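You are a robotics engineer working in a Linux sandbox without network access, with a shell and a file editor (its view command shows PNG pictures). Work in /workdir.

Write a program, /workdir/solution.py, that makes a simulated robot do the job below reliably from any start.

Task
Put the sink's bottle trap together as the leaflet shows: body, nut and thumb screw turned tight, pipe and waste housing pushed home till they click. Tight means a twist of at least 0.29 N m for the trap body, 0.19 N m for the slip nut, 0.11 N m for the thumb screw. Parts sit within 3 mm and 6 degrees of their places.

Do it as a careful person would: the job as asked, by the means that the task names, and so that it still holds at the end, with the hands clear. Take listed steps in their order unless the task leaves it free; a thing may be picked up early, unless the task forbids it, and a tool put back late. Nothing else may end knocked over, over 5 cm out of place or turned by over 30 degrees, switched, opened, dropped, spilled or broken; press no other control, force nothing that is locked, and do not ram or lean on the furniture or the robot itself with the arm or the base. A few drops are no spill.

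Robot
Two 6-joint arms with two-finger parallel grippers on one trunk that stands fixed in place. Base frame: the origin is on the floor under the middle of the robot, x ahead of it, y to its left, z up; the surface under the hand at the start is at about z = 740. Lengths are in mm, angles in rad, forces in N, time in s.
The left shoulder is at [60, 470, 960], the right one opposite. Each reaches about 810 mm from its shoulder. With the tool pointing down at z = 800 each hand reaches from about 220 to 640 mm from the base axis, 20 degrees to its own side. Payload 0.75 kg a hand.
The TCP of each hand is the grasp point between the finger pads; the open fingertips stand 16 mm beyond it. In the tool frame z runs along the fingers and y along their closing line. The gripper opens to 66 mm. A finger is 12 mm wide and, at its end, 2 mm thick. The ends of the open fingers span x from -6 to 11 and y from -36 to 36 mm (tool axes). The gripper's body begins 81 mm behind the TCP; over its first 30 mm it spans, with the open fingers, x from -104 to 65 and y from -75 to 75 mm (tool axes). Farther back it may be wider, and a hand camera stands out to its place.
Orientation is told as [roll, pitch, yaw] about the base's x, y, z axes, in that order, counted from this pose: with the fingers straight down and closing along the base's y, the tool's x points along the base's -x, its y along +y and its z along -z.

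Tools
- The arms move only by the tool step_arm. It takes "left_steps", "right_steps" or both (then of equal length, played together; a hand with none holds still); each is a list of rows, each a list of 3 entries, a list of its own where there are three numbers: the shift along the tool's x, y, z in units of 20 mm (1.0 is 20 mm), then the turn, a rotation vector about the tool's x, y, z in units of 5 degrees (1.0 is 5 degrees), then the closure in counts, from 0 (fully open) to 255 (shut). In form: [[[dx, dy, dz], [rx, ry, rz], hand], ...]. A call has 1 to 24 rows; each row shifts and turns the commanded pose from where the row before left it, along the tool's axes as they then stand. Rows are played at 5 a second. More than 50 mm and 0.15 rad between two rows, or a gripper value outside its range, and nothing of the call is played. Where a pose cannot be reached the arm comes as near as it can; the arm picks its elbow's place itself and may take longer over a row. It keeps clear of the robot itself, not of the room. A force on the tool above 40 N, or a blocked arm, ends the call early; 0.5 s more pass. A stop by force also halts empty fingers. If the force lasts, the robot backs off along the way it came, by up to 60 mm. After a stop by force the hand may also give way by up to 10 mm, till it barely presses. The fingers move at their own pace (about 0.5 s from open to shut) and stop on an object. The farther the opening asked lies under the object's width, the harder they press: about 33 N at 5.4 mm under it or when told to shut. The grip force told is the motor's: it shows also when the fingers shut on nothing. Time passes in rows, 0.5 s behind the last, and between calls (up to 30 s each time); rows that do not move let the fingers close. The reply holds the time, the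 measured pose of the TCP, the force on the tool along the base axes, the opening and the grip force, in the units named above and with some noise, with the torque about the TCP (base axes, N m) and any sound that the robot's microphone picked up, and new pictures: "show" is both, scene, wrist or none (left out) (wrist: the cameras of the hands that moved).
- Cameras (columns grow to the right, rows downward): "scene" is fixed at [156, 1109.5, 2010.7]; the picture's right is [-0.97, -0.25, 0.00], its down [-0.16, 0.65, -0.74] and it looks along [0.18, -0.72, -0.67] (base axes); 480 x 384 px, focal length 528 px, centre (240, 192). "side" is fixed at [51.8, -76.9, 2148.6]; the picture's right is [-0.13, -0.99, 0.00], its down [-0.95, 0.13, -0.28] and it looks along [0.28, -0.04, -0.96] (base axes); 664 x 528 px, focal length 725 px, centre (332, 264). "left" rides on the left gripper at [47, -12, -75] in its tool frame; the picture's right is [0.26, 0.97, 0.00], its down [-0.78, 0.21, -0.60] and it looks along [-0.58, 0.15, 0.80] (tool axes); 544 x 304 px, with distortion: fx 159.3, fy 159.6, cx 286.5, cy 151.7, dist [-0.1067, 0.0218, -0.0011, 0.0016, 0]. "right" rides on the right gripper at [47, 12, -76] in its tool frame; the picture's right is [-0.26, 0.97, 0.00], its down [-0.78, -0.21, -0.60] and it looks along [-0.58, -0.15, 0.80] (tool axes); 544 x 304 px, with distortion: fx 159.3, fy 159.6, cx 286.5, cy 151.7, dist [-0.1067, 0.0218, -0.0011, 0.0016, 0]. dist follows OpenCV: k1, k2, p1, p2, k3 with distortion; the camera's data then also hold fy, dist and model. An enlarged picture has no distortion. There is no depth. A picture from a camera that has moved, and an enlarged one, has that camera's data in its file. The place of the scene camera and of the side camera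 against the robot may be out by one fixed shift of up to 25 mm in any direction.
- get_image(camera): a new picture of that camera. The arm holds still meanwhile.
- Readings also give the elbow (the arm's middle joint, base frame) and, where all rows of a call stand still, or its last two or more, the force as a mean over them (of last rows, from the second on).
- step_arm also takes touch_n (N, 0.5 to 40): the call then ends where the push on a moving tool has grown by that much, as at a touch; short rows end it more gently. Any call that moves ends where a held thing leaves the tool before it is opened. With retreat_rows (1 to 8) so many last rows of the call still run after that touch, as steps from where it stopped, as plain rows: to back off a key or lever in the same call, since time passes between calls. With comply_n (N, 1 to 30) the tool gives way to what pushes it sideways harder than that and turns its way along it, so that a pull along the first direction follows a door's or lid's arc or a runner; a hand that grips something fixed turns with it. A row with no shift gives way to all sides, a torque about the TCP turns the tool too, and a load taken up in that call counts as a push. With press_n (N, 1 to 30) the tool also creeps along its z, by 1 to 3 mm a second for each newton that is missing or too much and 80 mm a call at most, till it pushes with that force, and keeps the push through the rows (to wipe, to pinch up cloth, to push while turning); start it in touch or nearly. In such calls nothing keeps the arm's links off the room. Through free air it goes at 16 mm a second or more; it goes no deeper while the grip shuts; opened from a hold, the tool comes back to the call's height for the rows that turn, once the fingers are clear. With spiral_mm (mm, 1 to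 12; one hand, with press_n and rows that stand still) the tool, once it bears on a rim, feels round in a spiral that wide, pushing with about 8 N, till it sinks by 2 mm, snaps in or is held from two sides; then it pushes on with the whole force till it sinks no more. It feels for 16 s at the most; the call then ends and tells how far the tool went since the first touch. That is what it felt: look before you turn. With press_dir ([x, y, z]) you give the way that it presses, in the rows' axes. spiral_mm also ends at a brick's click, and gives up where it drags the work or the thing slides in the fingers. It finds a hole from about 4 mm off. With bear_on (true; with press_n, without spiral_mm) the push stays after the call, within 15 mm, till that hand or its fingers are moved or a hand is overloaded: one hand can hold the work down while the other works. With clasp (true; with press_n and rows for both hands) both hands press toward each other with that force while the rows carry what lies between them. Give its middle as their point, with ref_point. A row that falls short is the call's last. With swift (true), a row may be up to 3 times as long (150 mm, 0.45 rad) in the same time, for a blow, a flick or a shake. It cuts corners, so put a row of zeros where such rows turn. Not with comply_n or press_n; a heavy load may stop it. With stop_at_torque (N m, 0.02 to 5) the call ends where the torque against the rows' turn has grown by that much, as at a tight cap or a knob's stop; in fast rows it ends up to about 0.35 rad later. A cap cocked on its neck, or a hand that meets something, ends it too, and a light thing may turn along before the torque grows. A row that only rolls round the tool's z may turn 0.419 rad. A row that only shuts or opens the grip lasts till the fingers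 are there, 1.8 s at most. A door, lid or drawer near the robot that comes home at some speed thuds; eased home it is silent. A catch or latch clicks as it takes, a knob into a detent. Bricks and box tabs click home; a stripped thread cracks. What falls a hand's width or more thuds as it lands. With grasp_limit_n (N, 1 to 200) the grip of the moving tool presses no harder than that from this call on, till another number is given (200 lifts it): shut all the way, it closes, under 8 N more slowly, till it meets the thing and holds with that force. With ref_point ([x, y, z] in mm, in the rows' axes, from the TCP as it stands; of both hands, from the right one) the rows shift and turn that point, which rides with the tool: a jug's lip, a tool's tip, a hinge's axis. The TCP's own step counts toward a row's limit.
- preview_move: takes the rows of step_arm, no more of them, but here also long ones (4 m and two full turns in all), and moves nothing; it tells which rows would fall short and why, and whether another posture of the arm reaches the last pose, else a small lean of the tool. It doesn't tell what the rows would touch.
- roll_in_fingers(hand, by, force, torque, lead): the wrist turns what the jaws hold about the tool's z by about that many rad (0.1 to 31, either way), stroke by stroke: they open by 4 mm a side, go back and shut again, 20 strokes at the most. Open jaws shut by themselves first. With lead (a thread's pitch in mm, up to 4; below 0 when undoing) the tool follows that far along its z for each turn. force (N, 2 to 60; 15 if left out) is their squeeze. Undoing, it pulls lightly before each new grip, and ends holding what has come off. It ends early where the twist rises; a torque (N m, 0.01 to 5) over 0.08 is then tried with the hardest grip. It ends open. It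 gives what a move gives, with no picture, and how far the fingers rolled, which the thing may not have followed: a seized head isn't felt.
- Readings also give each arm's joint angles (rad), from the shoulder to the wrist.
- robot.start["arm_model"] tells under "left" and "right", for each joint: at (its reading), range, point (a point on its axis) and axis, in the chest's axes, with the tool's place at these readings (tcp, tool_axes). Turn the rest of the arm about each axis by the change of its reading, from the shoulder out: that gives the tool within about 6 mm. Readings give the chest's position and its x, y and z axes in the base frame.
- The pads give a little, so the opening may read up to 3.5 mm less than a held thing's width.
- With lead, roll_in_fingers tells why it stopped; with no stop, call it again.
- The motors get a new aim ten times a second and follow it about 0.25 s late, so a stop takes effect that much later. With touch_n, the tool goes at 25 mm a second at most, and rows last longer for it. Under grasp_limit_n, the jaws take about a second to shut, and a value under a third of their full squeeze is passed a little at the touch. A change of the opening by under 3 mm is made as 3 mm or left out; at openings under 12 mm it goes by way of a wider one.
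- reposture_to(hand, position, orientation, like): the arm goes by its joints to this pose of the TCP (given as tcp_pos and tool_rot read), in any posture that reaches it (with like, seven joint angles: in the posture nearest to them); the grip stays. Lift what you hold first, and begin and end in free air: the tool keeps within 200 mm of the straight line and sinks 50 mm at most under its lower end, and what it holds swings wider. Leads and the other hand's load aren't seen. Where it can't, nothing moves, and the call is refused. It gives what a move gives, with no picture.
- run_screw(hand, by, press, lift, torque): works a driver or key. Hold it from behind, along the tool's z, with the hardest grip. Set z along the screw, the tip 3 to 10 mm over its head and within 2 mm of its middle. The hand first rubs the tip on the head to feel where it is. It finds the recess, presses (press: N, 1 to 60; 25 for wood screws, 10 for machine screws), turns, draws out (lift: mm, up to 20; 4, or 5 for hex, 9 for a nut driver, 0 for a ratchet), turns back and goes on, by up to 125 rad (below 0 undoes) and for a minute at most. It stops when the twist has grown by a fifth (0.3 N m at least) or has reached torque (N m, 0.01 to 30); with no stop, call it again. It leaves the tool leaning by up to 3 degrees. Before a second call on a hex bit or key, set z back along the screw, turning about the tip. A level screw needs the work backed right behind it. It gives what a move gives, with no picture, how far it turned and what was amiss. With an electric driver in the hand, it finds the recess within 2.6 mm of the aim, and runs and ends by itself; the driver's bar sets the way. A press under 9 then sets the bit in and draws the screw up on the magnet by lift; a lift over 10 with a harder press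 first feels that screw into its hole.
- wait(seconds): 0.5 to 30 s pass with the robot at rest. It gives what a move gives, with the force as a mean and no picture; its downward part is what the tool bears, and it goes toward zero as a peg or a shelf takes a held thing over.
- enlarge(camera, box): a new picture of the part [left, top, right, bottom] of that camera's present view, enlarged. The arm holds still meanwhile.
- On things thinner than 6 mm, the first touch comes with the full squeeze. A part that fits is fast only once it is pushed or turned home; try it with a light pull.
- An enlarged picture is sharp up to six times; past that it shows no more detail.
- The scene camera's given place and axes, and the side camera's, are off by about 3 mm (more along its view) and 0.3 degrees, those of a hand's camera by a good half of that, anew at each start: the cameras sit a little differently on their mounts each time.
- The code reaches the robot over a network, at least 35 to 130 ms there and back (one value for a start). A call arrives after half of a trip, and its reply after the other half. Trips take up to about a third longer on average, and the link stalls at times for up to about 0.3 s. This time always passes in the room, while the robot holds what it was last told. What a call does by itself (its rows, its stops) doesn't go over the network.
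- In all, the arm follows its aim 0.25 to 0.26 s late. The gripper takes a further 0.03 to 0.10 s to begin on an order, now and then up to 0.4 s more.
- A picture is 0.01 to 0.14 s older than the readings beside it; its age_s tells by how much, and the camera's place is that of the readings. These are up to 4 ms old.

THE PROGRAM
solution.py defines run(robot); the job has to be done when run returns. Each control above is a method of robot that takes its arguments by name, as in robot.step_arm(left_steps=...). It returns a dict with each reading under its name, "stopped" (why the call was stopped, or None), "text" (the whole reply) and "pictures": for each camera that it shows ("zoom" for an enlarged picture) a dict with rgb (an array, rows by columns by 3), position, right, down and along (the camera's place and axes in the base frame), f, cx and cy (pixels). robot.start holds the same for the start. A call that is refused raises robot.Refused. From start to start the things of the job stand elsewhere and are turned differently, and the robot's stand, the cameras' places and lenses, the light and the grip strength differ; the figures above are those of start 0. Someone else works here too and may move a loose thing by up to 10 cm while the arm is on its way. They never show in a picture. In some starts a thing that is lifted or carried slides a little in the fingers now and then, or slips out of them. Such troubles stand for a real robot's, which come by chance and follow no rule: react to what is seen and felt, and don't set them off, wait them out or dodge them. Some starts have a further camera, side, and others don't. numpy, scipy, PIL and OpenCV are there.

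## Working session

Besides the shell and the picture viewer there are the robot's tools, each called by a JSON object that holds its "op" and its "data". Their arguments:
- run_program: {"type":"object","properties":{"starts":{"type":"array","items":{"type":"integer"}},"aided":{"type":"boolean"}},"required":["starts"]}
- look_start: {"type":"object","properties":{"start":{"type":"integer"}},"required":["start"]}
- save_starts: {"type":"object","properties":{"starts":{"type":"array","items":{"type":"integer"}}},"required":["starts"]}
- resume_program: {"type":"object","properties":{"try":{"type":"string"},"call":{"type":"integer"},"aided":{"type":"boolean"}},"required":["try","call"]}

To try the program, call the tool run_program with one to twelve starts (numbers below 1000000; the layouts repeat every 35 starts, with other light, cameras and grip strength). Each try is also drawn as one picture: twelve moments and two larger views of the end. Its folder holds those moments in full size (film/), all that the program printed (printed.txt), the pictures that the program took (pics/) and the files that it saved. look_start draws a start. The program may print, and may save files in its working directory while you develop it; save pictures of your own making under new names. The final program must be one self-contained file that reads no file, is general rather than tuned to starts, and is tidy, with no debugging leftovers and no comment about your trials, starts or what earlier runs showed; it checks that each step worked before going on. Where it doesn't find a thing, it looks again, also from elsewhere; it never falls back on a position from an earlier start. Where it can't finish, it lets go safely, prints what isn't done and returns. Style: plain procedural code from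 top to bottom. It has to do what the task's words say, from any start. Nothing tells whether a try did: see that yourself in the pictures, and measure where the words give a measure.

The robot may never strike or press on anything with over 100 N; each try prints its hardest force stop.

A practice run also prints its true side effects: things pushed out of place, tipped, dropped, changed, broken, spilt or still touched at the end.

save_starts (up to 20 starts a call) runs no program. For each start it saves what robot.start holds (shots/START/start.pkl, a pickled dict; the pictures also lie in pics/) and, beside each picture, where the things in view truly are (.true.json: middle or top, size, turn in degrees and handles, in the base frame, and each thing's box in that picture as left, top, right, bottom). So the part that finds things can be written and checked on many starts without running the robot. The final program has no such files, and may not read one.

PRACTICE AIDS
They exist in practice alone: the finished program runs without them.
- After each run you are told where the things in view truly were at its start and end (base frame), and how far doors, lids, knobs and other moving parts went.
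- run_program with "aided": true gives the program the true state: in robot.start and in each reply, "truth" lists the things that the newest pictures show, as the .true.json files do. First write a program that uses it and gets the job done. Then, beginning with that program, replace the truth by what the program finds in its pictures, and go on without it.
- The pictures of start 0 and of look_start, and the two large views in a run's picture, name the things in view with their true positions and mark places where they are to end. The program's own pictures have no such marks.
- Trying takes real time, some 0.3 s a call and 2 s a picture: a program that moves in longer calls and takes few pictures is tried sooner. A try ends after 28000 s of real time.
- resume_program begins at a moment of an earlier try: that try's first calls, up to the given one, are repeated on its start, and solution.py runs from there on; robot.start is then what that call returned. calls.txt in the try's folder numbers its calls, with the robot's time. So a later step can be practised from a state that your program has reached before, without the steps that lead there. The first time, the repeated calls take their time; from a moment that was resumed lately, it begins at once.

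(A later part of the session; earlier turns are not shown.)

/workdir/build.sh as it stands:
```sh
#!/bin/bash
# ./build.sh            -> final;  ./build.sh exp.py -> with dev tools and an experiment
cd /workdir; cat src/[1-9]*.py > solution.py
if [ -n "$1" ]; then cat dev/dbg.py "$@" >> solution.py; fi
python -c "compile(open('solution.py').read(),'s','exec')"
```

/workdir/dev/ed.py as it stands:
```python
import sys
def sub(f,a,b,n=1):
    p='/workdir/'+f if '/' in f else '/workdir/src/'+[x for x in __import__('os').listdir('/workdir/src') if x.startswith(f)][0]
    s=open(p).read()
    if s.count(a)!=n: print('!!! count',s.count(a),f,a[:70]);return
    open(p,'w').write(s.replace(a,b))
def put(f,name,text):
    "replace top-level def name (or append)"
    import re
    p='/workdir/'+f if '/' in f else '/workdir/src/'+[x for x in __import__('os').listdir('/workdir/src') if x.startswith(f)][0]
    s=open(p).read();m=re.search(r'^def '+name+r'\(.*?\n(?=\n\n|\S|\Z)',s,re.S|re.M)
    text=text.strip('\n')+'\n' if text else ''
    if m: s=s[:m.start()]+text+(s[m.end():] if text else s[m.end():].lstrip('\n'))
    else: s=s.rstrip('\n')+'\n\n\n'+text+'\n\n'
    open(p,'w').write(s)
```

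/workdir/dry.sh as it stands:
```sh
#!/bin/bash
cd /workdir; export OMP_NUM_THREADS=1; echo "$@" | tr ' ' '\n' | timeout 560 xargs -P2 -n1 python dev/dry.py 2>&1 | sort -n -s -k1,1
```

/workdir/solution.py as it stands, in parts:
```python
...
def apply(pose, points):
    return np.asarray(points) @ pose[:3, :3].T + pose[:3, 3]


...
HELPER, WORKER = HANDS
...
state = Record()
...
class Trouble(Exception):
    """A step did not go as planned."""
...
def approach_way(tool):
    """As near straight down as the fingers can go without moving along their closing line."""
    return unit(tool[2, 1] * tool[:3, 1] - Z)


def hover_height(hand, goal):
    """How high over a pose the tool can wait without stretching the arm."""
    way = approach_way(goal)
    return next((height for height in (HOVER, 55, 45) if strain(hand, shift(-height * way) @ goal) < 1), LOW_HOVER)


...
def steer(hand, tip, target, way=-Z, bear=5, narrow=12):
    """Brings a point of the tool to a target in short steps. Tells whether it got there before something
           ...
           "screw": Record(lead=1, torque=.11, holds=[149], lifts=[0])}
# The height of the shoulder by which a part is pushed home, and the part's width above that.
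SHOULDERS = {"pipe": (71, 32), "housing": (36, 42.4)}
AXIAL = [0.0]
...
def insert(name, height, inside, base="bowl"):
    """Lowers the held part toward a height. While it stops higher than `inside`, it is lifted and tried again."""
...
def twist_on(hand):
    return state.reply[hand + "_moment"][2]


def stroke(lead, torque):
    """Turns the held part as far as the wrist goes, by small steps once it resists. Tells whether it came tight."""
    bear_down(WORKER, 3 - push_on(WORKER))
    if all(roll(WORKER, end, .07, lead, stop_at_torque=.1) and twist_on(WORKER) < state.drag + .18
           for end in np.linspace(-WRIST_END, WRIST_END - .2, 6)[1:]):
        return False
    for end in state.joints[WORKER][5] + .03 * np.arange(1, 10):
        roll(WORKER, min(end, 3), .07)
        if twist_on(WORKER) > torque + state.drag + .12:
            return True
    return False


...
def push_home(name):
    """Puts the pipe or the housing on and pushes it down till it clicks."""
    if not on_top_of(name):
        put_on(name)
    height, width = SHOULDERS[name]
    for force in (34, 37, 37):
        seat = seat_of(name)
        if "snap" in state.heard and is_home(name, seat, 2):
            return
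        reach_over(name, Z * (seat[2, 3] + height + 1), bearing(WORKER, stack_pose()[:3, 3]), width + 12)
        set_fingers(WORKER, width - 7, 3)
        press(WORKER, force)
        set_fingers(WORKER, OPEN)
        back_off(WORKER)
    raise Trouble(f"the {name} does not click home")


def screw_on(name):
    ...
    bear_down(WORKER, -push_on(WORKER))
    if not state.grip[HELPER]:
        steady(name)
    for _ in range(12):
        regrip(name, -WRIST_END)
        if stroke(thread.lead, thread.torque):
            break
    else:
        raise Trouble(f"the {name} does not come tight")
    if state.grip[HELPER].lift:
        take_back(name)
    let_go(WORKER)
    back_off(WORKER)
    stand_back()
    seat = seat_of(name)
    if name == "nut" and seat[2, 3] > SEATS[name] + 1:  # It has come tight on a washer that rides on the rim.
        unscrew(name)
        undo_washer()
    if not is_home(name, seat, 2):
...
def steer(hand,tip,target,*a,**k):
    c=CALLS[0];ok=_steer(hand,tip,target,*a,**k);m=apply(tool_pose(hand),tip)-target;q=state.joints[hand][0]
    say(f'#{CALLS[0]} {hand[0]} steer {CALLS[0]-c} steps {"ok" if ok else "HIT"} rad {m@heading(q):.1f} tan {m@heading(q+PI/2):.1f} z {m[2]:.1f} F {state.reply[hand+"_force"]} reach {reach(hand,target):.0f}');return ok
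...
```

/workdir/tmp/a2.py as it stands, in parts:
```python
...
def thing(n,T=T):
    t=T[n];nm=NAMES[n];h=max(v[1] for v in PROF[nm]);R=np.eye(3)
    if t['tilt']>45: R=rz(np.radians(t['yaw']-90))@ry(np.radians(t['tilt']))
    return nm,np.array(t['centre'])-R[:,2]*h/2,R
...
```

```bash
cd /workdir; cat > tmp/e85.py <<'E'
import sys; sys.path.insert(0,'dev')
from ed import *
sub('7','''# The height of the shoulder by which a part is pushed home, and the part's width above that.
SHOULDERS = {"pipe": (71, 32), "housing": (36, 42.4)}''','''# A height just over the shoulder by which a part is pushed home, and the part's width there.
SHOULDERS = {"pipe": (74, 32), "housing": (37, 42.4)}''')
sub('8','Z * (seat[2, 3] + height + 1), bearing','Z * (seat[2, 3] + height), bearing')
sub('7','.03 * np.arange(1, 10)','.02 * np.arange(1, 15)')
E
python tmp/e85.py; ./build.sh; python - <<'E'
import ast,re,collections
s=open('solution.py').read();t=ast.parse(s)
names=collections.Counter(n.id for n in ast.walk(t) if isinstance(n,ast.Name) and isinstance(n.ctx,ast.Load))
top=[]
for n in t.body:
    if isinstance(n,(ast.FunctionDef,ast.ClassDef)): top.append(n.name)
    elif isinstance(n,ast.Assign): top+=[m.id for x in n.targets for m in ast.walk(x) if isinstance(m,ast.Name)]
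    elif isinstance(n,(ast.Import,ast.ImportFrom)): top+=[a.asname or a.name for a in n.names]
print('unused',[n for n in top if not names[n]],'dup',[n for n,c in collections.Counter(top).items() if c>1])
import builtins
for f in ast.walk(t):
    if isinstance(f,ast.FunctionDef):
        st={n.id for n in ast.walk(f) if isinstance(n,ast.Name) and isinstance(n.ctx,ast.Store)}|{a.arg for x in ast.walk(f) if isinstance(x,ast.arguments) for a in x.args+x.posonlyargs+x.kwonlyargs+[y for y in(x.vararg,x.kwarg) if y]}|{x.name for x in ast.walk(f) if isinstance(x,(ast.ExceptHandler,ast.FunctionDef)) and x.name and x is not f}
        ld={n.id for n in ast.walk(f) if isinstance(n,ast.Name) and isinstance(n.ctx,ast.Load)}
        u=st-ld-{'_'};ud=ld-st-set(top)-set(dir(builtins))
        if u or ud: print(f.name,'unused',u,'undefined',ud)
at=collections.defaultdict(set)
for n in ast.walk(t):
    if isinstance(n,ast.Attribute): at[n.attr].add(type(n.ctx).__name__)
    if isinstance(n,ast.Call) and getattr(n.func,'id','')=='Record':
        for k in n.keywords: at[k.arg].add('Store')
print('stored only',[a for a,c in at.items() if c=={'Store'}]);print(max(map(len,s.split('\n'))), sum(len(l)>130 for l in s.split('\n')))
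E
cat src/1_geometry.py src/2_parts.py
```

```text
unused ['run'] dup []
prepare unused {'pose'} undefined set()
stored only []
140 2
"""Puts the bottle trap together in the leaflet's order.

The hand cameras find the parts by fitting their outlines. Every fit also refines a model of
each arm's own errors, so that the arms can be steered by their joint readings.
Lengths are in mm, angles in rad, poses are 4x4 matrices.
"""
import itertools
from types import SimpleNamespace as Record

import cv2
import numpy as np
from numpy.linalg import norm
from scipy.spatial import ConvexHull
from scipy.spatial.transform import Rotation

# ---------------------------------------------------------------- geometry

X, Y, Z = np.eye(3)
PI = np.pi


def rot(vector):
    return cv2.Rodrigues(np.array(vector, float))[0]


def rotvec(matrix):
    return cv2.Rodrigues(np.array(matrix[:3, :3]))[0].ravel()


def frame(turn=np.eye(3), place=(0, 0, 0)):
    pose = np.eye(4)
    pose[:3, :3], pose[:3, 3] = turn, place
    return pose


def shift(vector):
    return frame(place=vector)


def inv(pose):
    return frame(pose[:3, :3].T, -pose[:3, 3] @ pose[:3, :3])


def apply(pose, points):
    return np.asarray(points) @ pose[:3, :3].T + pose[:3, 3]


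def unit(vector):
    return vector / (norm(vector, axis=-1, keepdims=True) + 1e-12)


def skew(v):
    return np.array([[0, -v[2], v[1]], [v[2], 0, -v[0]], [-v[1], v[0], 0]])


def angle(a, b):
    return np.arccos(np.clip(unit(a) @ unit(b), -1, 1))


def swing(a, b):
    """The shortest turn that takes direction a to b."""
    return rot(unit(np.cross(a, b)) * angle(a, b))


def heading(yaw):
    return np.array([np.cos(yaw), np.sin(yaw), 0])


def twisted(pose, twist, about):
    """The pose shifted by twist[:3] and turned by twist[3:] about a point."""
    turn = rot(twist[3:])
    return frame(turn, about + twist[:3] - turn @ about) @ pose


def twist_to(a, b):
    """The twist about pose a's origin that leads to pose b."""
    return np.r_[b[:3, 3] - a[:3, 3], rotvec(b @ inv(a))]


def between(a, b, count):
    """So many poses that lead evenly from a to b."""
    return [twisted(a, twist_to(a, b) * (k + 1) / count, a[:3, 3]) for k in range(count)]


def carry_twist(source, target):
    """Maps a twist about one point to the same motion told about another point."""
    matrix = np.eye(6)
    matrix[:3, 3:] = skew(source - target)
    return matrix


def turn_twist(turn):
    matrix = np.zeros((6, 6))
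    matrix[:3, :3] = matrix[3:, 3:] = turn
    return matrix


def pointing(yaw, tilt=0.0, spin=0.0):
    """Tool axes: fingers down, then raised by tilt toward yaw, then rolled by spin."""
    return rot(Z * yaw) @ rot(Y * (PI - tilt)) @ rot(Z * spin)


# ---------------------------------------------------------------- the arms

HANDS = ("left", "right")
HELPER, WORKER = HANDS
OTHER = {"left": "right", "right": "left"}
SIDE = {"left": 1, "right": -1}
SHOULDER = {hand: np.array([60.0, 470 * SIDE[hand], 960]) for hand in HANDS}
JOINT_AXES = (2, 1, 1, 2, 1, 2)
JOINT_SIGNS = {"left": np.array([-1, 1, 1, -1, 1, -1]), "right": np.ones(6)}
LINKS = np.array([[0, 0, 0], [59.55, 0, 300], [0, 0, 0], [0, 0, 300], [0, 0, 0], [0, 0, 199.75]])
JOINT_LOW = np.array([-3.0, -1.75, 0.42, -2.95, -1.75, -3.0])
JOINT_HIGH = np.array([3.0, 1.20, 3.05, 2.95, 2.15, 3.0])

# An arm's errors: joint offsets, shift and turn of its foot, shift and turn of its camera.
ERROR_SPREAD = np.tile([.02, .015, .015, .04, .02, .04] + [3] * 3 + [.01] * 3 + [2] * 3 + [.008] * 3, 2)
ERROR_SLOT = {"left": slice(0, 18), "right": slice(18, 36)}

state = Record()


def chain(hand, joints):
    """The tool's pose by the motors' readings, and each joint's axis and place."""
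    turn, place, axes, places = np.eye(3), SHOULDER[hand], [], []
    for value, axis, link in zip(joints, JOINT_AXES, LINKS):
        axes.append(turn[:, axis])
        places.append(place)
        turn = turn @ rot((X, Y, Z)[axis] * value)
        place = place + turn @ link
    return frame(turn, place), np.array(axes), np.array(places)


def read_pose(hand, joints):
    return chain(hand, joints)[0]


def jacobian(hand, joints):
    pose, axes, places = chain(hand, joints)
    return np.vstack([np.cross(axes, pose[:3, 3] - places).T, axes.T])


def read_joints(hand, pose):
    """The joints at which the motors would read this pose; None out of reach. For level fingers the wrist bends up."""
    wrist = apply(pose, -LINKS[5]) - SHOULDER[hand]
    upper, fore, crank = norm(LINKS[1]), norm(LINKS[3]), np.arctan2(LINKS[1, 0], LINKS[1, 2])
    cosine = (wrist @ wrist - upper ** 2 - fore ** 2) / (2 * upper * fore)
    if abs(cosine) > 1:
        return None
    bend = np.arccos(cosine)
    waist = np.arctan2(wrist[1], wrist[0])
    lean = np.arctan2(norm(wrist[:2]), wrist[2]) - np.arctan2(fore * np.sin(bend), upper + fore * cosine)
    m = (rot(Z * waist) @ rot(Y * (lean + bend))).T @ pose[:3, :3]
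    sign = 1 if pose[2, 2] < -.33 else -1
    return np.array([waist, lean - crank, bend + crank, np.arctan2(sign * m[1, 2], sign * m[0, 2]),
                     sign * np.arccos(np.clip(m[2, 2], -1, 1)), np.arctan2(sign * m[2, 1], -sign * m[2, 0])])


def joints_near(hand, joints, pose):
    """The joints that agree best with both of these readings."""
    now, scale = read_pose(hand, joints), np.repeat([1 / 200, 1], 3)
    miss = np.r_[pose[:3, 3] - now[:3, 3], rotvec(pose @ inv(now))] * scale
    system = np.vstack([jacobian(hand, joints) * scale[:, None], np.eye(6)])
    return joints + np.linalg.lstsq(system, np.r_[miss, np.zeros(6)], rcond=None)[0]


def foot_pose(hand):
    return twisted(np.eye(4), state.errors[ERROR_SLOT[hand]][6:12], SHOULDER[hand])


def tool_pose(hand, joints=None):
    """Where the tool truly is at these joint readings."""
    joints = state.joints[hand] if joints is None else joints
    return foot_pose(hand) @ read_pose(hand, joints + state.errors[ERROR_SLOT[hand]][:6])


def joints_for(hand, pose):
    """The joint readings that truly put the tool at this pose; None where there are none."""
    joints = read_joints(hand, inv(foot_pose(hand)) @ pose)
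    if joints is None:
        return None
    joints = joints - state.errors[ERROR_SLOT[hand]][:6]
    return joints if (joints > JOINT_LOW).all() and (joints < JOINT_HIGH).all() and abs(joints[4]) > .25 else None


def camera_mount(hand):
    mount = state.mount[hand]
    return twisted(mount, state.errors[ERROR_SLOT[hand]][12:], mount[:3, 3])


def bearing(hand, place):
    return np.arctan2(place[1] - SHOULDER[hand][1], place[0] - SHOULDER[hand][0])


def reach(hand, place):
    return norm((place - SHOULDER[hand])[:2])


# ---------------------------------------------------------------- the parts' shapes

TABLE_TOP, BOARD_TOP = 740.0, 752.0

# Sections of the round parts: radius, height, and whether that corner shows as an edge
# (-1: neither it nor the side that follows is a real outline).
PROFILES = {
    "bowl": [(0, 0, 0), (26, 0, 1), (26, 27, 0), (29, 27, 1), (29, 30, 1), (24.3, 30, 0), (24.3, 41.2, 1),
             (23, 43, 1), (20.9, 43, 1), (20.9, 3, 0), (0, 3, 0)],
    "seal": [(25, 0, 0), (28.5, 0, 1), (28.5, 3, 1), (25, 3, 1)],
    "body": [(25.4, 0, 1), (28.5, 0, 1), (28.5, 14.2, 1), (27.8, 14.2, 0), (27.7, 59.7, 1), (25.6, 61.7, 1),
             (23.1, 61.7, 0), (23.1, 78, 1), (20.7, 78, 1), (20.7, 75.7, 0), (16.4, 75.7, 1), (16.4, 58, 0),
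             (24.7, 58, 0)],
    "washer": [(16.4, 0, 0), (20.5, 0, 1), (20.5, 6, 1), (17.5, 6, 1), (16.4, 5, 1)],
    "nut": [(24.2, 0, 1), (27.5, 0, 1), (27.5, 18, 1), (26.5, 19, 0), (18, 19, 1), (16.4, 18, 0), (16.4, 16, 1),
            (24.2, 16, 0)],
    "pipe": [(13, 0, 1), (15, 0, 1), (16, 1.2, 1), (16, 67, 0), (19, 67, 1), (19, 71, 1), (16, 71, 0),
             (16, 83.8, 1), (15, 85, 1), (13, 85, 1)],
    "housing": [(16.7, 0, 0), (19.8, 0, 1), (19.8, 18.4, 0), (28.5, 27, 1), (28.5, 36, 1), (21.2, 36, 0),
                (21.2, 38, 1), (20.4, 39, 1), (18.2, 39, 1), (18.2, 20, 0)],
    "gasket": [(22, 0, 1), (28.5, 0, 1), (28.5, 4, 1), (22, 4, 1)],
    "strainer": [(3.8, 0, 0), (17, 0, 1), (17, 9.5, 0), (29, 9.5, 1), (29, 11, 0), (28.2, 12, 1), (16.4, 12, 1),
                 (15.6, 11, 0), (15.6, 2, 0), (3.8, 2, 1)],
    "screw": [(0, 0, 0), (2, 0, 1), (3, 1, 0), (3, 14, 0), (7, 14, 1), (7, 25, 0), (12, 25, 1), (12, 36.2, 1),
              (11, 37, 1), (0, 37, 0)],
    "block": [(3.7, 0, 0), (15, 0, -1), (15, 16, 0), (3.7, 16, 1)],
    **{ring + " peg": [(0, 0, 0), (radius, 0, 0), (radius, 12, 0), (radius - 1, 13, 1), (0, 13, 0)]
       for ring, radius in (("seal", 23.6), ("washer", 15.3), ("gasket", 20.8))},
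}
FIXTURES = {"seal peg": (-60, 130), "washer peg": (-60, 220), "gasket peg": (-60, -130), "block": (-10, -310)}
BOARD_HALF, TABLE_HALF = np.array([170, 380]), 640
OUTLET = [(12.4, 20, 0), (16.1, 20, 0), (16.1, 51.6, 1), (12.4, 51.6, 1)]
BOSS = [(3, 20, 0), (7, 20, -1), (7, 28, 1), (3.3, 28, 1)]


def make_shape(pieces, lines=()):
    """Round pieces, each with its pose in the shape's frame, and straight edges."""
    pieces = [(np.array(profile, float), pose) for profile, pose in pieces]
    rims = [apply(pose, [r * heading(yaw) + z * Z for r, z, _ in profile for yaw in np.arange(16) * PI / 8])
            for profile, pose in pieces]
    points = np.vstack(rims + [np.array(line) for line in lines])
    hull = points[ConvexHull(points).vertices]
    middle = Z * (hull[:, 2].min() + hull[:, 2].max()) / 2
    drums = [(inv(pose), np.array([(max(a[0], b[0]), a[1], b[1]) for a, b in zip(profile, profile[1:]) if b[1] > a[1]]))
             for profile, pose in pieces]
    return Record(pieces=pieces, lines=lines, hull=hull, drums=drums, middle=middle, height=hull[:, 2].max(),
                  size=norm(hull - middle, axis=1).max())


def part_shape(name):
    pieces, lines = [(PROFILES[name], np.eye(4))], []
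    if name == "body":
        pieces.append((OUTLET, frame(rot(Y * PI / 2), Z * 37.7)))
    if name == "housing":
        pieces.append((BOSS, np.eye(4)))
    if name == "block":
        corners = [21.2 * heading(PI / 4 + k * PI / 2) + 16 * Z for k in range(5)]
        lines = list(zip(corners, corners[1:]))
    return make_shape(pieces, lines)


SHAPES = {name: part_shape(name) for name in PROFILES}


def ray_hits(shape, origins, ways):
    """How far along each ray it crosses the shape's faces (nan for a miss)."""
    found = []
    for profile, pose in shape.pieces:
        a, b = profile[:, :2], np.roll(profile[:, :2], -1, 0)
        flat = a[:, 1] == b[:, 1]
        slope = (b[:, 0] - a[:, 0]) / np.where(flat, 1, b[:, 1] - a[:, 1])
        px, py, pz = apply(inv(pose), origins).T[:, :, None]
        dx, dy, dz = (ways @ pose[:3, :3]).T[:, :, None]
        r0, r1 = a[:, 0] + slope * (pz - a[:, 1]), slope * dz
        qa, qb, qc = dx * dx + dy * dy - r1 * r1, px * dx + py * dy - r0 * r1, px * px + py * py - r0 * r0
        with np.errstate(all="ignore"):
            root = np.sqrt(qb * qb - qa * qc)
            for t in ((root - qb) / qa, (-root - qb) / qa):
                z = pz + t * dz
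                found.append(np.where(~flat & ((z - a[:, 1]) * (z - b[:, 1]) <= 0), t, np.nan))
            t = (a[flat, 1] - pz) / dz
            r = np.hypot(px + t * dx, py + t * dy)
            found.append(np.where((r - a[flat, 0]) * (r - b[flat, 0]) <= 0, t, np.nan))
    return np.hstack(found)


def piece_edges(profile, eye, gap):
    """Rows of point, direction and outward normal along a round piece's rims and flanks."""
    sides = np.roll(profile[:, :2], -1, 0) - profile[:, :2]
    lengths = norm(sides, axis=1)
    normals = np.c_[sides[:, 1], -sides[:, 0]] / lengths[:, None]
    rows = []
    for i, (r, z, shows) in enumerate(profile):
        if shows > 0:
            count = max(12, int(2 * PI * r / gap))
            yaw = np.arange(count) * 2 * PI / count
            out = np.stack([np.cos(yaw), np.sin(yaw), 0 * yaw], 1)
            corner = normals[i] + normals[i - 1]
            rows.append(np.stack([r * out + z * Z, out @ skew(-Z), corner[0] * out + corner[1] * Z], 1))
        if shows >= 0 and normals[i, 0] > .3 and lengths[i] > 1.2:
            cosine = (r - normals[i, 1] / normals[i, 0] * (eye[2] - z)) / (norm(eye[:2]) + 1e-9)
            for sign in (1, -1) if abs(cosine) < 1 else ():
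                out = heading(np.arctan2(eye[1], eye[0]) + sign * np.arccos(cosine))
                along = sides[i, 0] * out + sides[i, 1] * Z
                count = max(1, int(lengths[i] / gap))
                flank = np.tile([r * out + z * Z, along / lengths[i], normals[i, 0] * out + normals[i, 1] * Z],
                                (count, 1, 1))
                flank[:, 0] += (np.arange(count)[:, None] + .5) / count * along
                rows.append(flank)
    return np.concatenate(rows)


def outline(shape, pose, gap):
    """The edges that a camera sees of a shape at this pose in its frame: points, directions, weights."""
    eye = inv(pose)[:3, 3]
    rows = []
    for profile, place in shape.pieces:
        rows.append(piece_edges(profile, apply(inv(place), eye), gap) @ place[:3, :3].T)
        rows[-1][:, 0] += place[:3, 3]
    for a, b in shape.lines:
        rows.append([[point, unit(b - a), Z] for point in np.linspace(a, b, int(norm(b - a) / gap))])
    points, ways, normals = np.concatenate(rows).transpose(1, 0, 2)
    hits = ray_hits(shape, points + .03 * normals, unit(eye - points))
    seen = ~(hits > 0).any(1)
    weights = np.where(~(hits < 0).any(1), 1, np.where((hits > -1.5).any(1), .4, .8))
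    return apply(pose, points[seen]), ways[seen] @ pose[:3, :3].T, weights[seen]


# A finger's corners in the tool frame, y counted outward from its pad.
FINGER = np.array([(x, y, z) for xs, ys, z in (((-6, 8), (0, 3), 16), ((-19, 19), (2, 28), -40), ((-21, 21), (0, 42), -70))
                   for x in xs for y in ys], float)


def finger_points(width):
    """Points on the outside of each finger, the closer together the nearer its tip."""
    rims = [np.vstack([rim, (rim[:2] + rim[2:]) / 2]) for rim in FINGER.reshape(3, 4, 3)]
    points = np.vstack([rims[0] + (rims[1] - rims[0]) * part for part in (0, .07, .15, .25, .35, .5, .7, 1)] + rims[2:])
    return [(points + Y * width / 2) * [1, sign, 1] - .7 * Y for sign in (1, -1)]


# ---------------------------------------------------------------- where things are

def new_thing(name, pose, spread, hand=None):
    """A belief about a part's pose: in the room, or in the tool frame of the hand that holds it."""
    shape = state.shapes[name]
    spread = np.array(spread, float)
    return Record(name=name, shape=shape, hand=hand, guess=pose, spread=spread, twist=np.zeros(6), sightings=[],
                  pivot=12 * Z if hand else apply(pose, shape.middle), gain=np.zeros((6, 36)), cov=np.diag(spread ** 2))


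def own_pose(thing):
    return twisted(thing.guess, thing.twist, thing.pivot)


def pose_of(thing):
    return tool_pose(thing.hand) @ own_pose(thing) if thing.hand else own_pose(thing)


def middle_of(thing):
    return apply(pose_of(thing), thing.shape.middle)


def arm_effect(hand, joints, point):
    """How a point that rides on the tool moves with the arm's joint and foot errors."""
    _, axes, places = chain(hand, joints + state.errors[ERROR_SLOT[hand]][:6])
    return np.hstack([np.vstack([np.cross(axes, point - places).T, axes.T]), carry_twist(SHOULDER[hand], point)])


def expected_view(thing, view):
    """The thing's pose in a camera's frame, and how that depends on the arms' errors and its own."""
    tool = tool_pose(view.hand, view.joints[view.hand])
    camera = tool @ camera_mount(view.hand)
    parent = tool_pose(thing.hand, view.joints[thing.hand]) if thing.hand else np.eye(4)
    pose = parent @ own_pose(thing)
    middle = apply(pose, thing.shape.middle)
    by_arms = np.zeros((6, 36))
    by_arms[:, ERROR_SLOT[view.hand]] = -np.hstack([arm_effect(view.hand, view.joints[view.hand], middle),
                                                    carry_twist(camera[:3, 3], middle) @ turn_twist(tool[:3, :3])])
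    if thing.hand:
        by_arms[:, ERROR_SLOT[thing.hand]][:, :12] += arm_effect(thing.hand, view.joints[thing.hand], middle)
    by_own = carry_twist(apply(parent, thing.pivot + thing.twist[:3]), middle) @ turn_twist(parent[:3, :3])
    to_camera = turn_twist(camera[:3, :3].T)
    return inv(camera) @ pose, to_camera @ by_arms, to_camera @ by_own


def pose_gap(shape, a, b):
    """The twist about the shape's middle that leads from pose b to pose a."""
    return np.r_[apply(a, shape.middle) - apply(b, shape.middle), rotvec(a @ inv(b))]


def adjust(rounds=2):
    """Fits the arms' errors and the things' poses to all sightings so far."""
    for _ in range(rounds):
        normal, pull = np.diag(ERROR_SPREAD ** -2), -state.errors / ERROR_SPREAD ** 2
        for thing in state.sighted:
            block, side = np.zeros((42, 42)), np.zeros(42)
            for sighting in thing.sightings:
                pose, by_arms, by_own = expected_view(thing, sighting)
                miss = sighting.offset - pose_gap(thing.shape, pose, sighting.pose)
                sighting.misfit = miss @ sighting.weight @ miss
                effect = np.hstack([by_arms, by_own])
                weighed = effect.T @ sighting.weight / (1 + sighting.age * sighting.misfit / 20)
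                block += weighed @ effect
                side += weighed @ miss
                sighting.age = 1
            thing.cov = np.linalg.inv(block[36:, 36:] + np.diag(thing.spread ** -2))
            thing.gain = thing.cov @ block[36:, :36]
            step = thing.cov @ (side[36:] - thing.twist / thing.spread ** 2)
            thing.twist = thing.twist + step
            normal += block[:36, :36] - block[:36, 36:] @ thing.gain
            pull += side[:36] - block[:36, 36:] @ step
        state.errors_cov = np.linalg.inv(normal)
        step = state.errors_cov @ pull
        state.errors = state.errors + step
        for thing in state.sighted:
            thing.twist = thing.twist - thing.gain @ step


def add_sighting(thing, sighting):
    if not thing.sightings:
        state.sighted.append(thing)
        if not thing.hand:  # Where on the table a part was expected tells nothing about the arms.
            thing.spread[:2] = 30
    thing.sightings.append(sighting)
    adjust()
```

```bash
cd /workdir; cat src/3a_vision.py src/3b_finding.py
```

```text
# ---------------------------------------------------------------- pictures

def picture_pose(picture):
    return frame(rot(rotvec(np.c_[picture["right"], picture["down"], picture["along"]])), picture["position"])


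def snapshot(hand, box):
    """An enlarged picture of a hand camera, with the arms' joints at that moment."""
    picture = state.robot.enlarge(camera=hand, box=[int(v) for v in box])["pictures"]["zoom"]
    return Record(hand=hand, joints=dict(state.joints), widths=dict(state.width), rgb=np.asarray(picture["rgb"]),
                  f=picture["f"], centre=np.array([picture["cx"], picture["cy"]]), maps={})


def box_around(hand, points):
    """The part of a hand camera's picture that holds these points of the room."""
    lens = state.lens[hand]
    seen = apply(inv(tool_pose(hand) @ camera_mount(hand)), points)
    flat = np.clip(seen[:, :2] / np.maximum(seen[:, 2:], 10), -2, 2)
    r2 = (flat ** 2).sum(1, keepdims=True)
    pixels = lens["f"] * flat * (1 + lens["dist"][0] * r2 + lens["dist"][1] * r2 ** 2) + [lens["cx"], lens["cy"]]
    size = np.array(np.shape(lens["rgb"])[1::-1])
    span = size * np.clip((np.ptp(pixels, axis=0) / size).max(), 1 / 6, 1)
    corner = np.clip((pixels.min(0) + pixels.max(0) - span) / 2, 0, size - span)
    return np.r_[corner, corner + span]


def project(view, points):
    return view.f * points[..., :2] / points[..., 2:] + view.centre


def edge_normals(view, points, ways):
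    along = unit(project(view, points + .1 * ways) - project(view, points))
    return np.c_[along[:, 1], -along[:, 0]]


def pixel_effect(view, points, normals, about):
    """How far each point's image moves along its normal for a twist of the thing."""
    push = view.f / points[:, 2:] * np.c_[normals, -(normals * points[:, :2]).sum(1) / points[:, 2]]
    return np.c_[push, np.cross(points - about, push)]


def in_picture(view, points):
    pixels = project(view, points)
    return ((pixels > 2) & (pixels < np.array(view.rgb.shape[1::-1]) - 3)).all(1) & (points[:, 2] > 10)


def in_glare(view, points):
    """Which points fall where sunlight has burnt the picture out."""
    if "glare" not in view.maps:
        view.maps["glare"] = cv2.erode(view.rgb.min(2), np.ones((7, 7))) > 238
    columns, rows = np.round(project(view, points)).astype(int).T
    return view.maps["glare"][rows, columns]


def unhidden(view, points, others=()):
    """Which points (camera frame) are not behind a finger, the other arm or another thing."""
    to_camera = inv(tool_pose(view.hand, view.joints[view.hand]) @ camera_mount(view.hand))
    free = np.ones(len(points), bool)
    for hand in HANDS:
        for corners in finger_points(view.widths[hand]):
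            planes = ConvexHull(apply(to_camera @ tool_pose(hand, view.joints[hand]), corners)).equations
            slope = points @ planes[:, :3].T + 1e-9
            cut = (1.2 - planes[:, 3]) / slope
            free &= np.where(slope < 0, cut, 0).max(1) > np.where(slope > 0, cut, 1).min(1)
    centres, radii = arm_balls(OTHER[view.hand], view.joints[OTHER[view.hand]], 0)
    centres, ways = apply(to_camera, centres[radii > 10]), unit(points)
    along = np.clip(ways @ centres.T, 0, norm(points, axis=1, keepdims=True))
    free &= (norm(along[..., None] * ways[:, None] - centres, axis=2) > radii[radii > 10]).all(1)
    for other in others:
        pose = expected_view(other, view)[0]
        middle = apply(pose, other.shape.middle)
        if len(points) and norm(np.cross(ways, middle), axis=1).min() < other.shape.size:
            hits = ray_hits(other.shape, apply(inv(pose), points), -ways @ pose[:3, :3])
            free &= ~((hits > 1) & (hits < norm(points, axis=1, keepdims=True))).any(1)
    return free


PAD = 200


def edge_maps(view, scale):
    """The picture's edges at a smaller scale, one padded map for each of twelve directions."""
    if scale not in view.maps:
        small = cv2.resize(view.rgb, None, fx=scale, fy=scale, interpolation=cv2.INTER_AREA)
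        small = cv2.GaussianBlur(small.astype(np.float32), (0, 0), .6)
        gx, gy = cv2.Scharr(small, -1, 1, 0) / 32, cv2.Scharr(small, -1, 0, 1) / 32
        a, b = (gx * gx - gy * gy).sum(2), (2 * gx * gy).sum(2)
        strength = np.hypot(a, b) / (.35 + small.mean(2) / 150) ** 2
        strength, way = strength / (strength + 36), np.arctan2(b, a)
        view.maps[scale] = np.zeros((12, *np.add(way.shape, 2 * PAD)), np.float32)
        for k, edges in enumerate(view.maps[scale][:, PAD:-PAD, PAD:-PAD]):
            edges[:] = cv2.GaussianBlur(strength * (np.maximum(np.cos(way - k * PI / 6), 0) ** 4 - .15), (0, 0), 1)
    return view.maps[scale]


def shift_scores(view, scale, points, ways, weights, radius):
    """How well an outline matches the picture's edges at each shift up to radius (scaled pixels)."""
    maps = edge_maps(view, scale)
    windows = np.lib.stride_tricks.sliding_window_view(maps, (2 * radius + 1,) * 2, axis=(1, 2))
    normals = edge_normals(view, points, ways)
    way = np.round(np.arctan2(normals[:, 1], normals[:, 0]) * 12 / PI).astype(int) % 12
    corner = np.round((project(view, points) + .5) * scale - .5).astype(int) + PAD - radius
    corner = np.clip(corner, 0, np.array(windows.shape[2:0:-1]) - 1)
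    return np.tensordot(weights.astype(np.float32), windows[way, corner[:, 1], corner[:, 0]], 1) / weights.sum()


def clear_outline(view, shape, pose, gap, others):
    points, ways, weights = outline(shape, pose, gap)
    keep = in_picture(view, points) & unhidden(view, points, others)
    keep[keep] = ~in_glare(view, points[keep])
    return points[keep], ways[keep], weights[keep], weights[keep].sum() / weights.sum()


def rough_fit(view, shape, pose, cov, others):
    """Searches the poses that the belief allows for the one whose outline matches best."""
    middle = apply(pose, shape.middle)
    points, ways, weights, _ = clear_outline(view, shape, pose, 2.5, others)
    if len(points) < 12:
        return pose
    scale = min(1.0, 1.2 ** round(np.log(1.4 * middle[2] / view.f) / np.log(1.2)))
    effect = scale * np.array([pixel_effect(view, points, np.tile(n, (len(points), 1)), middle) for n in np.eye(2)])
    slide = effect.mean(1)
    slide_cov = slide @ cov @ slide.T + .01 * np.eye(2)
    per_slide = cov @ slide.T @ np.linalg.inv(slide_cov)
    rest = np.linalg.cholesky(cov - per_slide @ slide @ cov + 1e-10 * np.eye(6))
    across = scale * pixel_effect(view, points, edge_normals(view, points, ways), middle)
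    _, sizes, modes = np.linalg.svd(across @ rest / np.sqrt(len(points)), full_matrices=False)
    radius = int(np.clip(3 * np.sqrt(slide_cov.diagonal().max()), 1, 70))
    slides = np.stack(np.meshgrid(*[np.arange(-radius, radius + 1)] * 2), -1)
    penalty = ((slides @ np.linalg.inv(slide_cov)) * slides).sum(2)
    counts = [min(int(2.2 * size + .3), most) for size, most in zip(sizes, (5, 2, 1))]
    best = (-np.inf, pose)
    for amounts in itertools.product(*[np.arange(-n, n + 1) * 2.6 / (n + .5) for n in counts]):
        twist = rest @ (amounts @ modes[:3])
        move = twisted(np.eye(4), twist, middle)
        scores = shift_scores(view, scale, apply(move, points), ways @ move[:3, :3].T, weights, radius)
        scores = scores - .004 * (penalty + np.dot(amounts, amounts))
        if scores.max() > best[0]:
            best = (scores.max(), twisted(pose, twist + per_slide @ slides.reshape(-1, 2)[scores.argmax()], middle))
    return best[1]


def edges_across(image, pixels, normals, span):
    """The four strongest edges on a line across each outline point: offsets and strengths."""
    steps = np.arange(-span - 1.5, span + 1.6, .5)
    colours = 0
    for aside in (-1.5, 0, 1.5):
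        start = pixels + aside * np.c_[-normals[:, 1], normals[:, 0]]
        at = (start[:, None] + steps[:, None] * normals[:, None]).astype(np.float32)
        colours = colours + cv2.remap(image, at[..., 0], at[..., 1], cv2.INTER_CUBIC, borderMode=cv2.BORDER_REPLICATE) / 3
    contrast = norm(colours[:, 2:] - colours[:, :-2], axis=2) / (.35 + colours[:, 1:-1].mean(2) / 150)
    a, b, c = contrast[:, :-2], contrast[:, 1:-1], contrast[:, 2:]
    peaks = np.where((b > a) & (b >= c), b, 0)
    offsets = steps[2:-2] + np.clip(.25 * (a - c) / np.minimum(a - 2 * b + c, -1e-6), -1, 1)
    order = np.argsort(-peaks, 1)[:, :4]
    return np.take_along_axis(offsets, order, 1), np.take_along_axis(peaks, order, 1)


def ring_colour(view, ring, pose, others):
    """The share of a ring's wall that shows its colour. By its edges alone, any round rim passes for a ring."""
    radius = ring.shape.pieces[0][0][:2, 0].mean()
    points = apply(pose, [radius * heading(yaw) + ring.shape.middle for yaw in np.arange(60) * PI / 30])
    points = points[in_picture(view, points) & unhidden(view, points, others)]
    columns, rows = np.round(project(view, points)).astype(int).T
    return (coloured_like(ring.name, view.hand, view.rgb)[rows, columns].sum() + 1) / (len(points) + 1)


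def match(view, thing, others=()):
    """Fits the thing's outline to a picture. The result's support is the share of it found as edges."""
    shape = thing.shape
    expected, by_arms, by_own = expected_view(thing, view)
    by_arms = by_arms - by_own @ thing.gain
    sight = apply(expected, shape.middle)
    noise = np.diag([.12] * 3 + [.012] * 3) ** 2
    noise[:3, :3] += np.outer(sight, sight) * (.2 / shape.size) ** 2
    cov = by_arms @ state.errors_cov @ by_arms.T + by_own @ thing.cov @ by_own.T + 4 * noise
    belief = np.linalg.inv(cov)
    pose = rough_fit(view, shape, expected, cov, others)
    if norm(pose_gap(shape, pose, expected) * np.repeat([1, shape.size], 3)) > 4:
        pose = rough_fit(view, shape, pose, np.linalg.inv(belief + np.diag([.1] * 3 + [100] * 3)), others)
    image = cv2.GaussianBlur(view.rgb.astype(np.float32), (0, 0), .7)
    zoom = view.f / sight[2]
    result = Record(hand=view.hand, joints=view.joints, support=0, share=0, age=0, pose=pose, surprise=0)
    for slack in (.6 * zoom + .5, .3 * zoom + .6, .15 * zoom + .6, .05 * zoom + .65, .05 * zoom + .65):
        points, ways, weights, result.share = clear_outline(view, shape, pose, 1, others)
        if len(points) < 30:
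            return result
        middle = apply(pose, shape.middle)
        normals = edge_normals(view, points, ways)
        offsets, strengths = edges_across(image, project(view, points), normals, int(3 * slack + 2))
        quality = strengths ** 2 / (strengths ** 2 + 36) * np.sqrt(strengths / (strengths[:, :1] + 1e-6))
        effect = pixel_effect(view, points, normals, middle)
        moved, twist = pose_gap(shape, pose, expected), np.zeros(6)
        for _ in range(8):
            odds = quality * np.exp(-.5 * ((offsets - (effect @ twist)[:, None]) / slack) ** 2)
            odds *= weights[:, None] / (odds.sum(1, keepdims=True) + .15)
            normal, pull = effect.T * odds.sum(1) @ effect / 4, effect.T @ (odds * offsets).sum(1) / 4
            twist = np.linalg.solve(normal + belief, pull - belief @ moved)
        result.pose, pose = pose, twisted(pose, twist, middle)
    result.offset = np.linalg.solve(normal + np.diag([1e-4] * 3 + [1] * 3), pull)
    result.weight = np.linalg.solve(np.eye(6) + normal @ noise, normal)
    by_direction = np.linalg.solve(normals.T * weights @ normals + np.eye(2), normals.T * odds.sum(1) @ normals)
    result.support = min(odds.sum() / weights.sum(), np.linalg.eigvals(by_direction).real.min() + .1)
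    if thing.name in RINGS and not thing.hand:
        result.support = min(result.support, ring_colour(view, thing, pose, others) + .1)
    result.surprise = (moved + twist) @ belief @ (moved + twist)
    return result


# ---------------------------------------------------------------- finding parts in a picture

# The leans of its axis (degrees) at which a part comes to rest; the first is how it is laid out.
RESTS = {"bowl": (0, 180, 84), "seal": (0, 18), "body": (91, 0, 180), "washer": (0, 23), "nut": (0, 180, 90),
         "pipe": (87.4, 0, 180), "housing": (0, 180, 72, 90), "gasket": (0, 18), "strainer": (0, 180, 38, 160),
         "screw": (90, 180, 68)}
RINGS = ("seal", "washer", "gasket")
PEG_HEIGHT = 10.0


def resting_poses(shape, lean, level):
    """The part's poses at rest over the origin, in steps of yaw."""
    outlet = max((pose[:2, 2] for _, pose in shape.pieces), key=norm)
    steps, rolls = max(1, int(max(shape.size, 32) * np.sin(lean))), [0]
    if norm(outlet) > .5 and steps > 1:
        rolls = np.array([1.31, -1.31]) - np.arctan2(outlet[1], outlet[0])
    elif norm(outlet) > .5:
        steps = 30
    for roll in rolls:
        for yaw in np.arange(steps) * 2 * PI / steps:
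            turn = rot(Z * yaw) @ rot(Y * lean) @ rot(Z * roll)
            yield frame(turn, np.r_[-(turn @ shape.middle)[:2], level - (shape.hull @ turn[2]).min()])


def from_above(view):
    """The picture redrawn as if its camera looked straight down, at two pixels to the mm."""
    camera = tool_pose(view.hand, view.joints[view.hand]) @ camera_mount(view.hand)
    above = frame(pointing(0), camera[:3, 3])
    height = camera[2, 3] - BOARD_TOP - 15
    lens = np.array([[view.f, 0, view.centre[0]], [0, view.f, view.centre[1]], [0, 0, 1]])
    warp = np.diag([2 * height, 2 * height, 1]) @ (inv(above) @ camera)[:3, :3] @ np.linalg.inv(lens)
    rows, columns = view.rgb.shape[:2]
    corners = np.array([[0, 0, 1], [columns, 0, 1], [0, rows, 1], [columns, rows, 1]]) @ warp.T
    corners = np.clip(corners[:, :2] / np.maximum(corners[:, 2:], .05), -1000, 1000)
    low = corners.min(0)
    warp = np.array([[1, 0, -low[0]], [0, 1, -low[1]], [0, 0, 1]]) @ warp
    rgb = cv2.warpPerspective(view.rgb, warp, (np.ptp(corners, axis=0) + 9).astype(int).tolist(),
                              borderMode=cv2.BORDER_REPLICATE)
    return Record(rgb=rgb, f=2 * height, centre=-low, maps={}, pose=above, to_view=inv(camera) @ above)


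def busy_spots(view, top):
    """Places on the table where edges of many directions meet, as they do on a part."""
    maps = np.maximum(edge_maps(top, .35)[:, PAD:-PAD, PAD:-PAD], 0)
    busy = np.sort([cv2.GaussianBlur(m, (0, 0), 13) for m in maps], axis=0)[:8].mean(0)
    rows, columns = np.nonzero((busy == cv2.dilate(busy, np.ones((25, 25)))) & (busy > .0025))
    points = np.c_[np.c_[columns, rows] / .35 - top.centre, np.full(len(rows), top.f)] / 2
    seen = apply(top.to_view, points)
    spots = apply(top.pose, points)[in_picture(view, seen) & unhidden(view, seen)]
    return spots[(spots[:, 0] > 170) & (spots[:, 0] < 780) & (np.abs(spots[:, 1]) < 680)]


def tints(rgb):
    """Redness and yellowness of colours, free of their brightness."""
    light = np.log(rgb + 8.0)
    return light[..., :2] - light[..., 1:]


def wood_tint(views):
    """The board's tint in a camera, by which that camera's colour cast is allowed for."""
    tint = tints(np.array([view.rgb[::4, ::4] for view in views])).reshape(-1, 2)
    warmth = tint @ [.5, .85]
    return np.median(tint[warmth > np.percentile(warmth, 90) - .2], 0)


def coloured_like(name, hand, rgb):
    """Which of these pixels have the colour of the part or of paper."""
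    red, yellow = np.moveaxis(tints(rgb) - state.wood[hand], -1, 0)
    cool, crimson = -(1.05 * red + 1.75 * yellow), red - .55 * yellow
    light, burnt = np.log(rgb.mean(-1) + 8), rgb.min(-1) > 225
    if name == "seal":  # Black, with a grey sheen in sunlight.
        darkness = np.percentile(light, 65) - light
        return ((darkness > .55) | (darkness > .3) & (cool > .55)) & (cool < 1.9) & (crimson < .2)
    if name == "washer":
        return cool > 1.9
    if name == "gasket":
        return crimson > .17
    if name == "screw":
        return (yellow > .15) & (crimson < -.13)
    if name == "paper":
        return (np.abs(cool - .95) < .3) & (np.abs(crimson) < .07) & ~burnt
    return (cool > .55) & (cool < 2) & (crimson < .17) | burnt


def colour_match(name, view, shape, pose):
    """From 0 to 1: the part's colour inside its outline, none in its bore, and no leaflet round it."""
    middle = apply(pose, shape.middle)
    across = unit(np.cross(middle, X))
    grid = np.linspace(-1.3, 1.3, 27) * shape.size
    points = (middle + grid[:, None, None] * across + grid[:, None] * unit(np.cross(middle, across))).reshape(-1, 3)
    points = points[in_picture(view, points) & unhidden(view, points)]
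    inside = np.isfinite(ray_hits(shape, apply(inv(pose), points), unit(points) @ pose[:3, :3])).any(1)
    pixels = np.round(project(view, points)).astype(int)
    sides = ConvexHull(project(view, apply(pose, shape.hull))).equations
    outside = (pixels @ sides[:, :2].T + sides[:, 2]).max(1) > -1
    if inside.sum() < 5 or outside.sum() < 5:
        return 0
    rgb = view.rgb[pixels[:, 1], pixels[:, 0]]
    like = coloured_like(name, view.hand, rgb)
    bore = ~inside & ~outside
    merit = like[inside].mean() * (1 - .6 * like[bore].sum() / (bore.sum() + 15))
    return merit * (1 - .8 * coloured_like("paper", view.hand, rgb)[outside].mean())


def best_rests(top, name, lean, spot):
    """The few resting poses near a spot whose outlines match the edges best, with their scores."""
    shape = state.shapes[name]
    scale, radius = (.35, 26) if shape.size > 25 else (.6, 40)
    scored = []
    for pose in resting_poses(shape, np.radians(lean), BOARD_TOP + PEG_HEIGHT * (name in state.on_pegs)):
        pose = inv(top.pose) @ shift(spot * [1, 1, 0]) @ pose
        scores = shift_scores(top, scale, *outline(shape, pose, shape.size / 10), radius)
        row, column = np.unravel_index(scores.argmax(), scores.shape)
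        scored.append((scores.max(), shift(np.r_[column - radius, row - radius, 0] / (2 * scale)) @ pose))
    return sorted(scored, key=lambda pair: -pair[0])[:3]


def candidates(view, wanted, spots=None):
    """Likely poses in one picture for the wanted parts, {name: leans}, at given spots or anywhere."""
    top = from_above(view)
    spots = busy_spots(view, top) if spots is None else spots
    found = []
    for name, leans in wanted.items():
        shape = state.shapes[name]
        colour = cv2.blur(coloured_like(name, view.hand, top.rgb[::4, ::4]).astype(np.float32), (35, 35))
        bests = []
        for spot, lean in itertools.product(spots, leans):
            pixel = project(top, apply(inv(top.pose), spot)).astype(int) // 4
            column, row = np.clip(pixel, 0, np.array(colour.shape[::-1]) - 1)
            if colour[row, column] > (.15 if shape.size > 40 else .015):
                bests += [(score * colour_match(name, view, shape, top.to_view @ pose), top.pose @ pose)
                          for score, pose in best_rests(top, name, lean, spot)]
        for score, pose in sorted(bests, key=lambda pair: -pair[0])[:5 + len(leans) // 3]:
            sway = .03 if len(leans) < 5 else .1
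            thing = new_thing(name, pose, [3, 3, 6, sway, sway, .12])
            _, by_arms, by_own = expected_view(thing, view)
            thing.gain = np.linalg.solve(by_own, by_arms)
            sighting = match(view, thing) if score > .03 else None
            if sighting and sighting.share > .5:
                seen = top.pose @ inv(top.to_view) @ sighting.pose
                merit = sighting.support ** 2 * colour_match(name, view, shape, sighting.pose) * sighting.share ** .3
                found.append(Record(name=name, pose=seen, place=apply(seen, shape.middle), merit=merit, sighting=sighting))
    view.maps = {}
    return sorted(found, key=lambda candidate: -candidate.merit)
```

```bash
cd /workdir; awk 'length>130{print FILENAME": "$0}' src/*.py; sed -n '700,703p' runs/084_start0/calls.txt | cut -c1-250; du -sh runs; df -h . | tail -1
```

```text
src/5_looking.py:     return sighting.support > (.57 if thing.hand or thing.name == "bowl" else .62) and sighting.share > .2 and sighting.surprise < 30
src/6_handling.py:         steer(hand, grip.pad, apply(goal, grip.pad) - short * approach_way(goal), approach_way(goal), 2.5 if grip.wall and not short else 5)
700 954.7 s step_arm
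701 955.5 s step_arm
702 956.3 s step_arm
703 957.1 s step_arm
5.9G	runs
/dev/vda        252G  7.5G   74G  10% /
```

```bash
cd /workdir; cat > tmp/e85b.py <<'E'
import sys; sys.path.insert(0,'dev')
from ed import *
sub('5','''    return sighting.support > (.57 if thing.hand or thing.name == "bowl" else .62) and sighting.share > .2 and sighting.surprise < 30''',
'''    enough = .57 if thing.hand or thing.name == "bowl" else .62
    return sighting.support > enough and sighting.share > .2 and sighting.surprise < 30''')
sub('6','''        steer(hand, grip.pad, apply(goal, grip.pad) - short * approach_way(goal), approach_way(goal), 2.5 if grip.wall and not short else 5)''',
'''        way = approach_way(goal)
        steer(hand, grip.pad, apply(goal, grip.pad) - short * way, way, 2.5 if grip.wall and not short else 5)''')
sub('8','''        raise Trouble(f"the {name} does not come tight")
''','''        raise Trouble(f"the {name} does not come tight")
    print(f"The {name} has been turned to {twist_on(WORKER) - state.drag:.2f} N m.")
''')
E
python tmp/e85b.py; ./build.sh; wc -l solution.py; grep -c -E 'open\(|pickle|dev only' solution.py; tail -12 solution.py; ./dry.sh 2 5 | cut -c1-100 | tail -8; cp -r src tmp/src_085
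```

```text
2446 solution.py
0
            print(f"While leaving: {trouble}.")


def run(robot):
    start_up(robot)
    try:
        find_parts()
        for name in STEPS:
            carry_out(name)
    except Exception as trouble:
        print(f"Gave up, as {trouble}. Not fitted:", ", ".join(name for name in SEATS if name not in state.done))
    leave()
The body has been turned to -0.08 N m.
The nut has been turned to -0.04 N m.
The screw has been turned to -0.03 N m.
The body has been turned to -0.08 N m.
The nut has been turned to -0.04 N m.
The screw has been turned to -0.03 N m.
2  gasR11> bowR15> @[ 360. -137.] r449/677 c0.1 seaL11> seaR0 bodR14_ bodR31> bodR0 [h14+50 1.1] was
5  gasR11> bowR0> @[ 343. -124.] r447/658 c0.3 seaL11> seaR0 bodL14_ bodR31> bodR0 [h14+50 1.2] wasL
```

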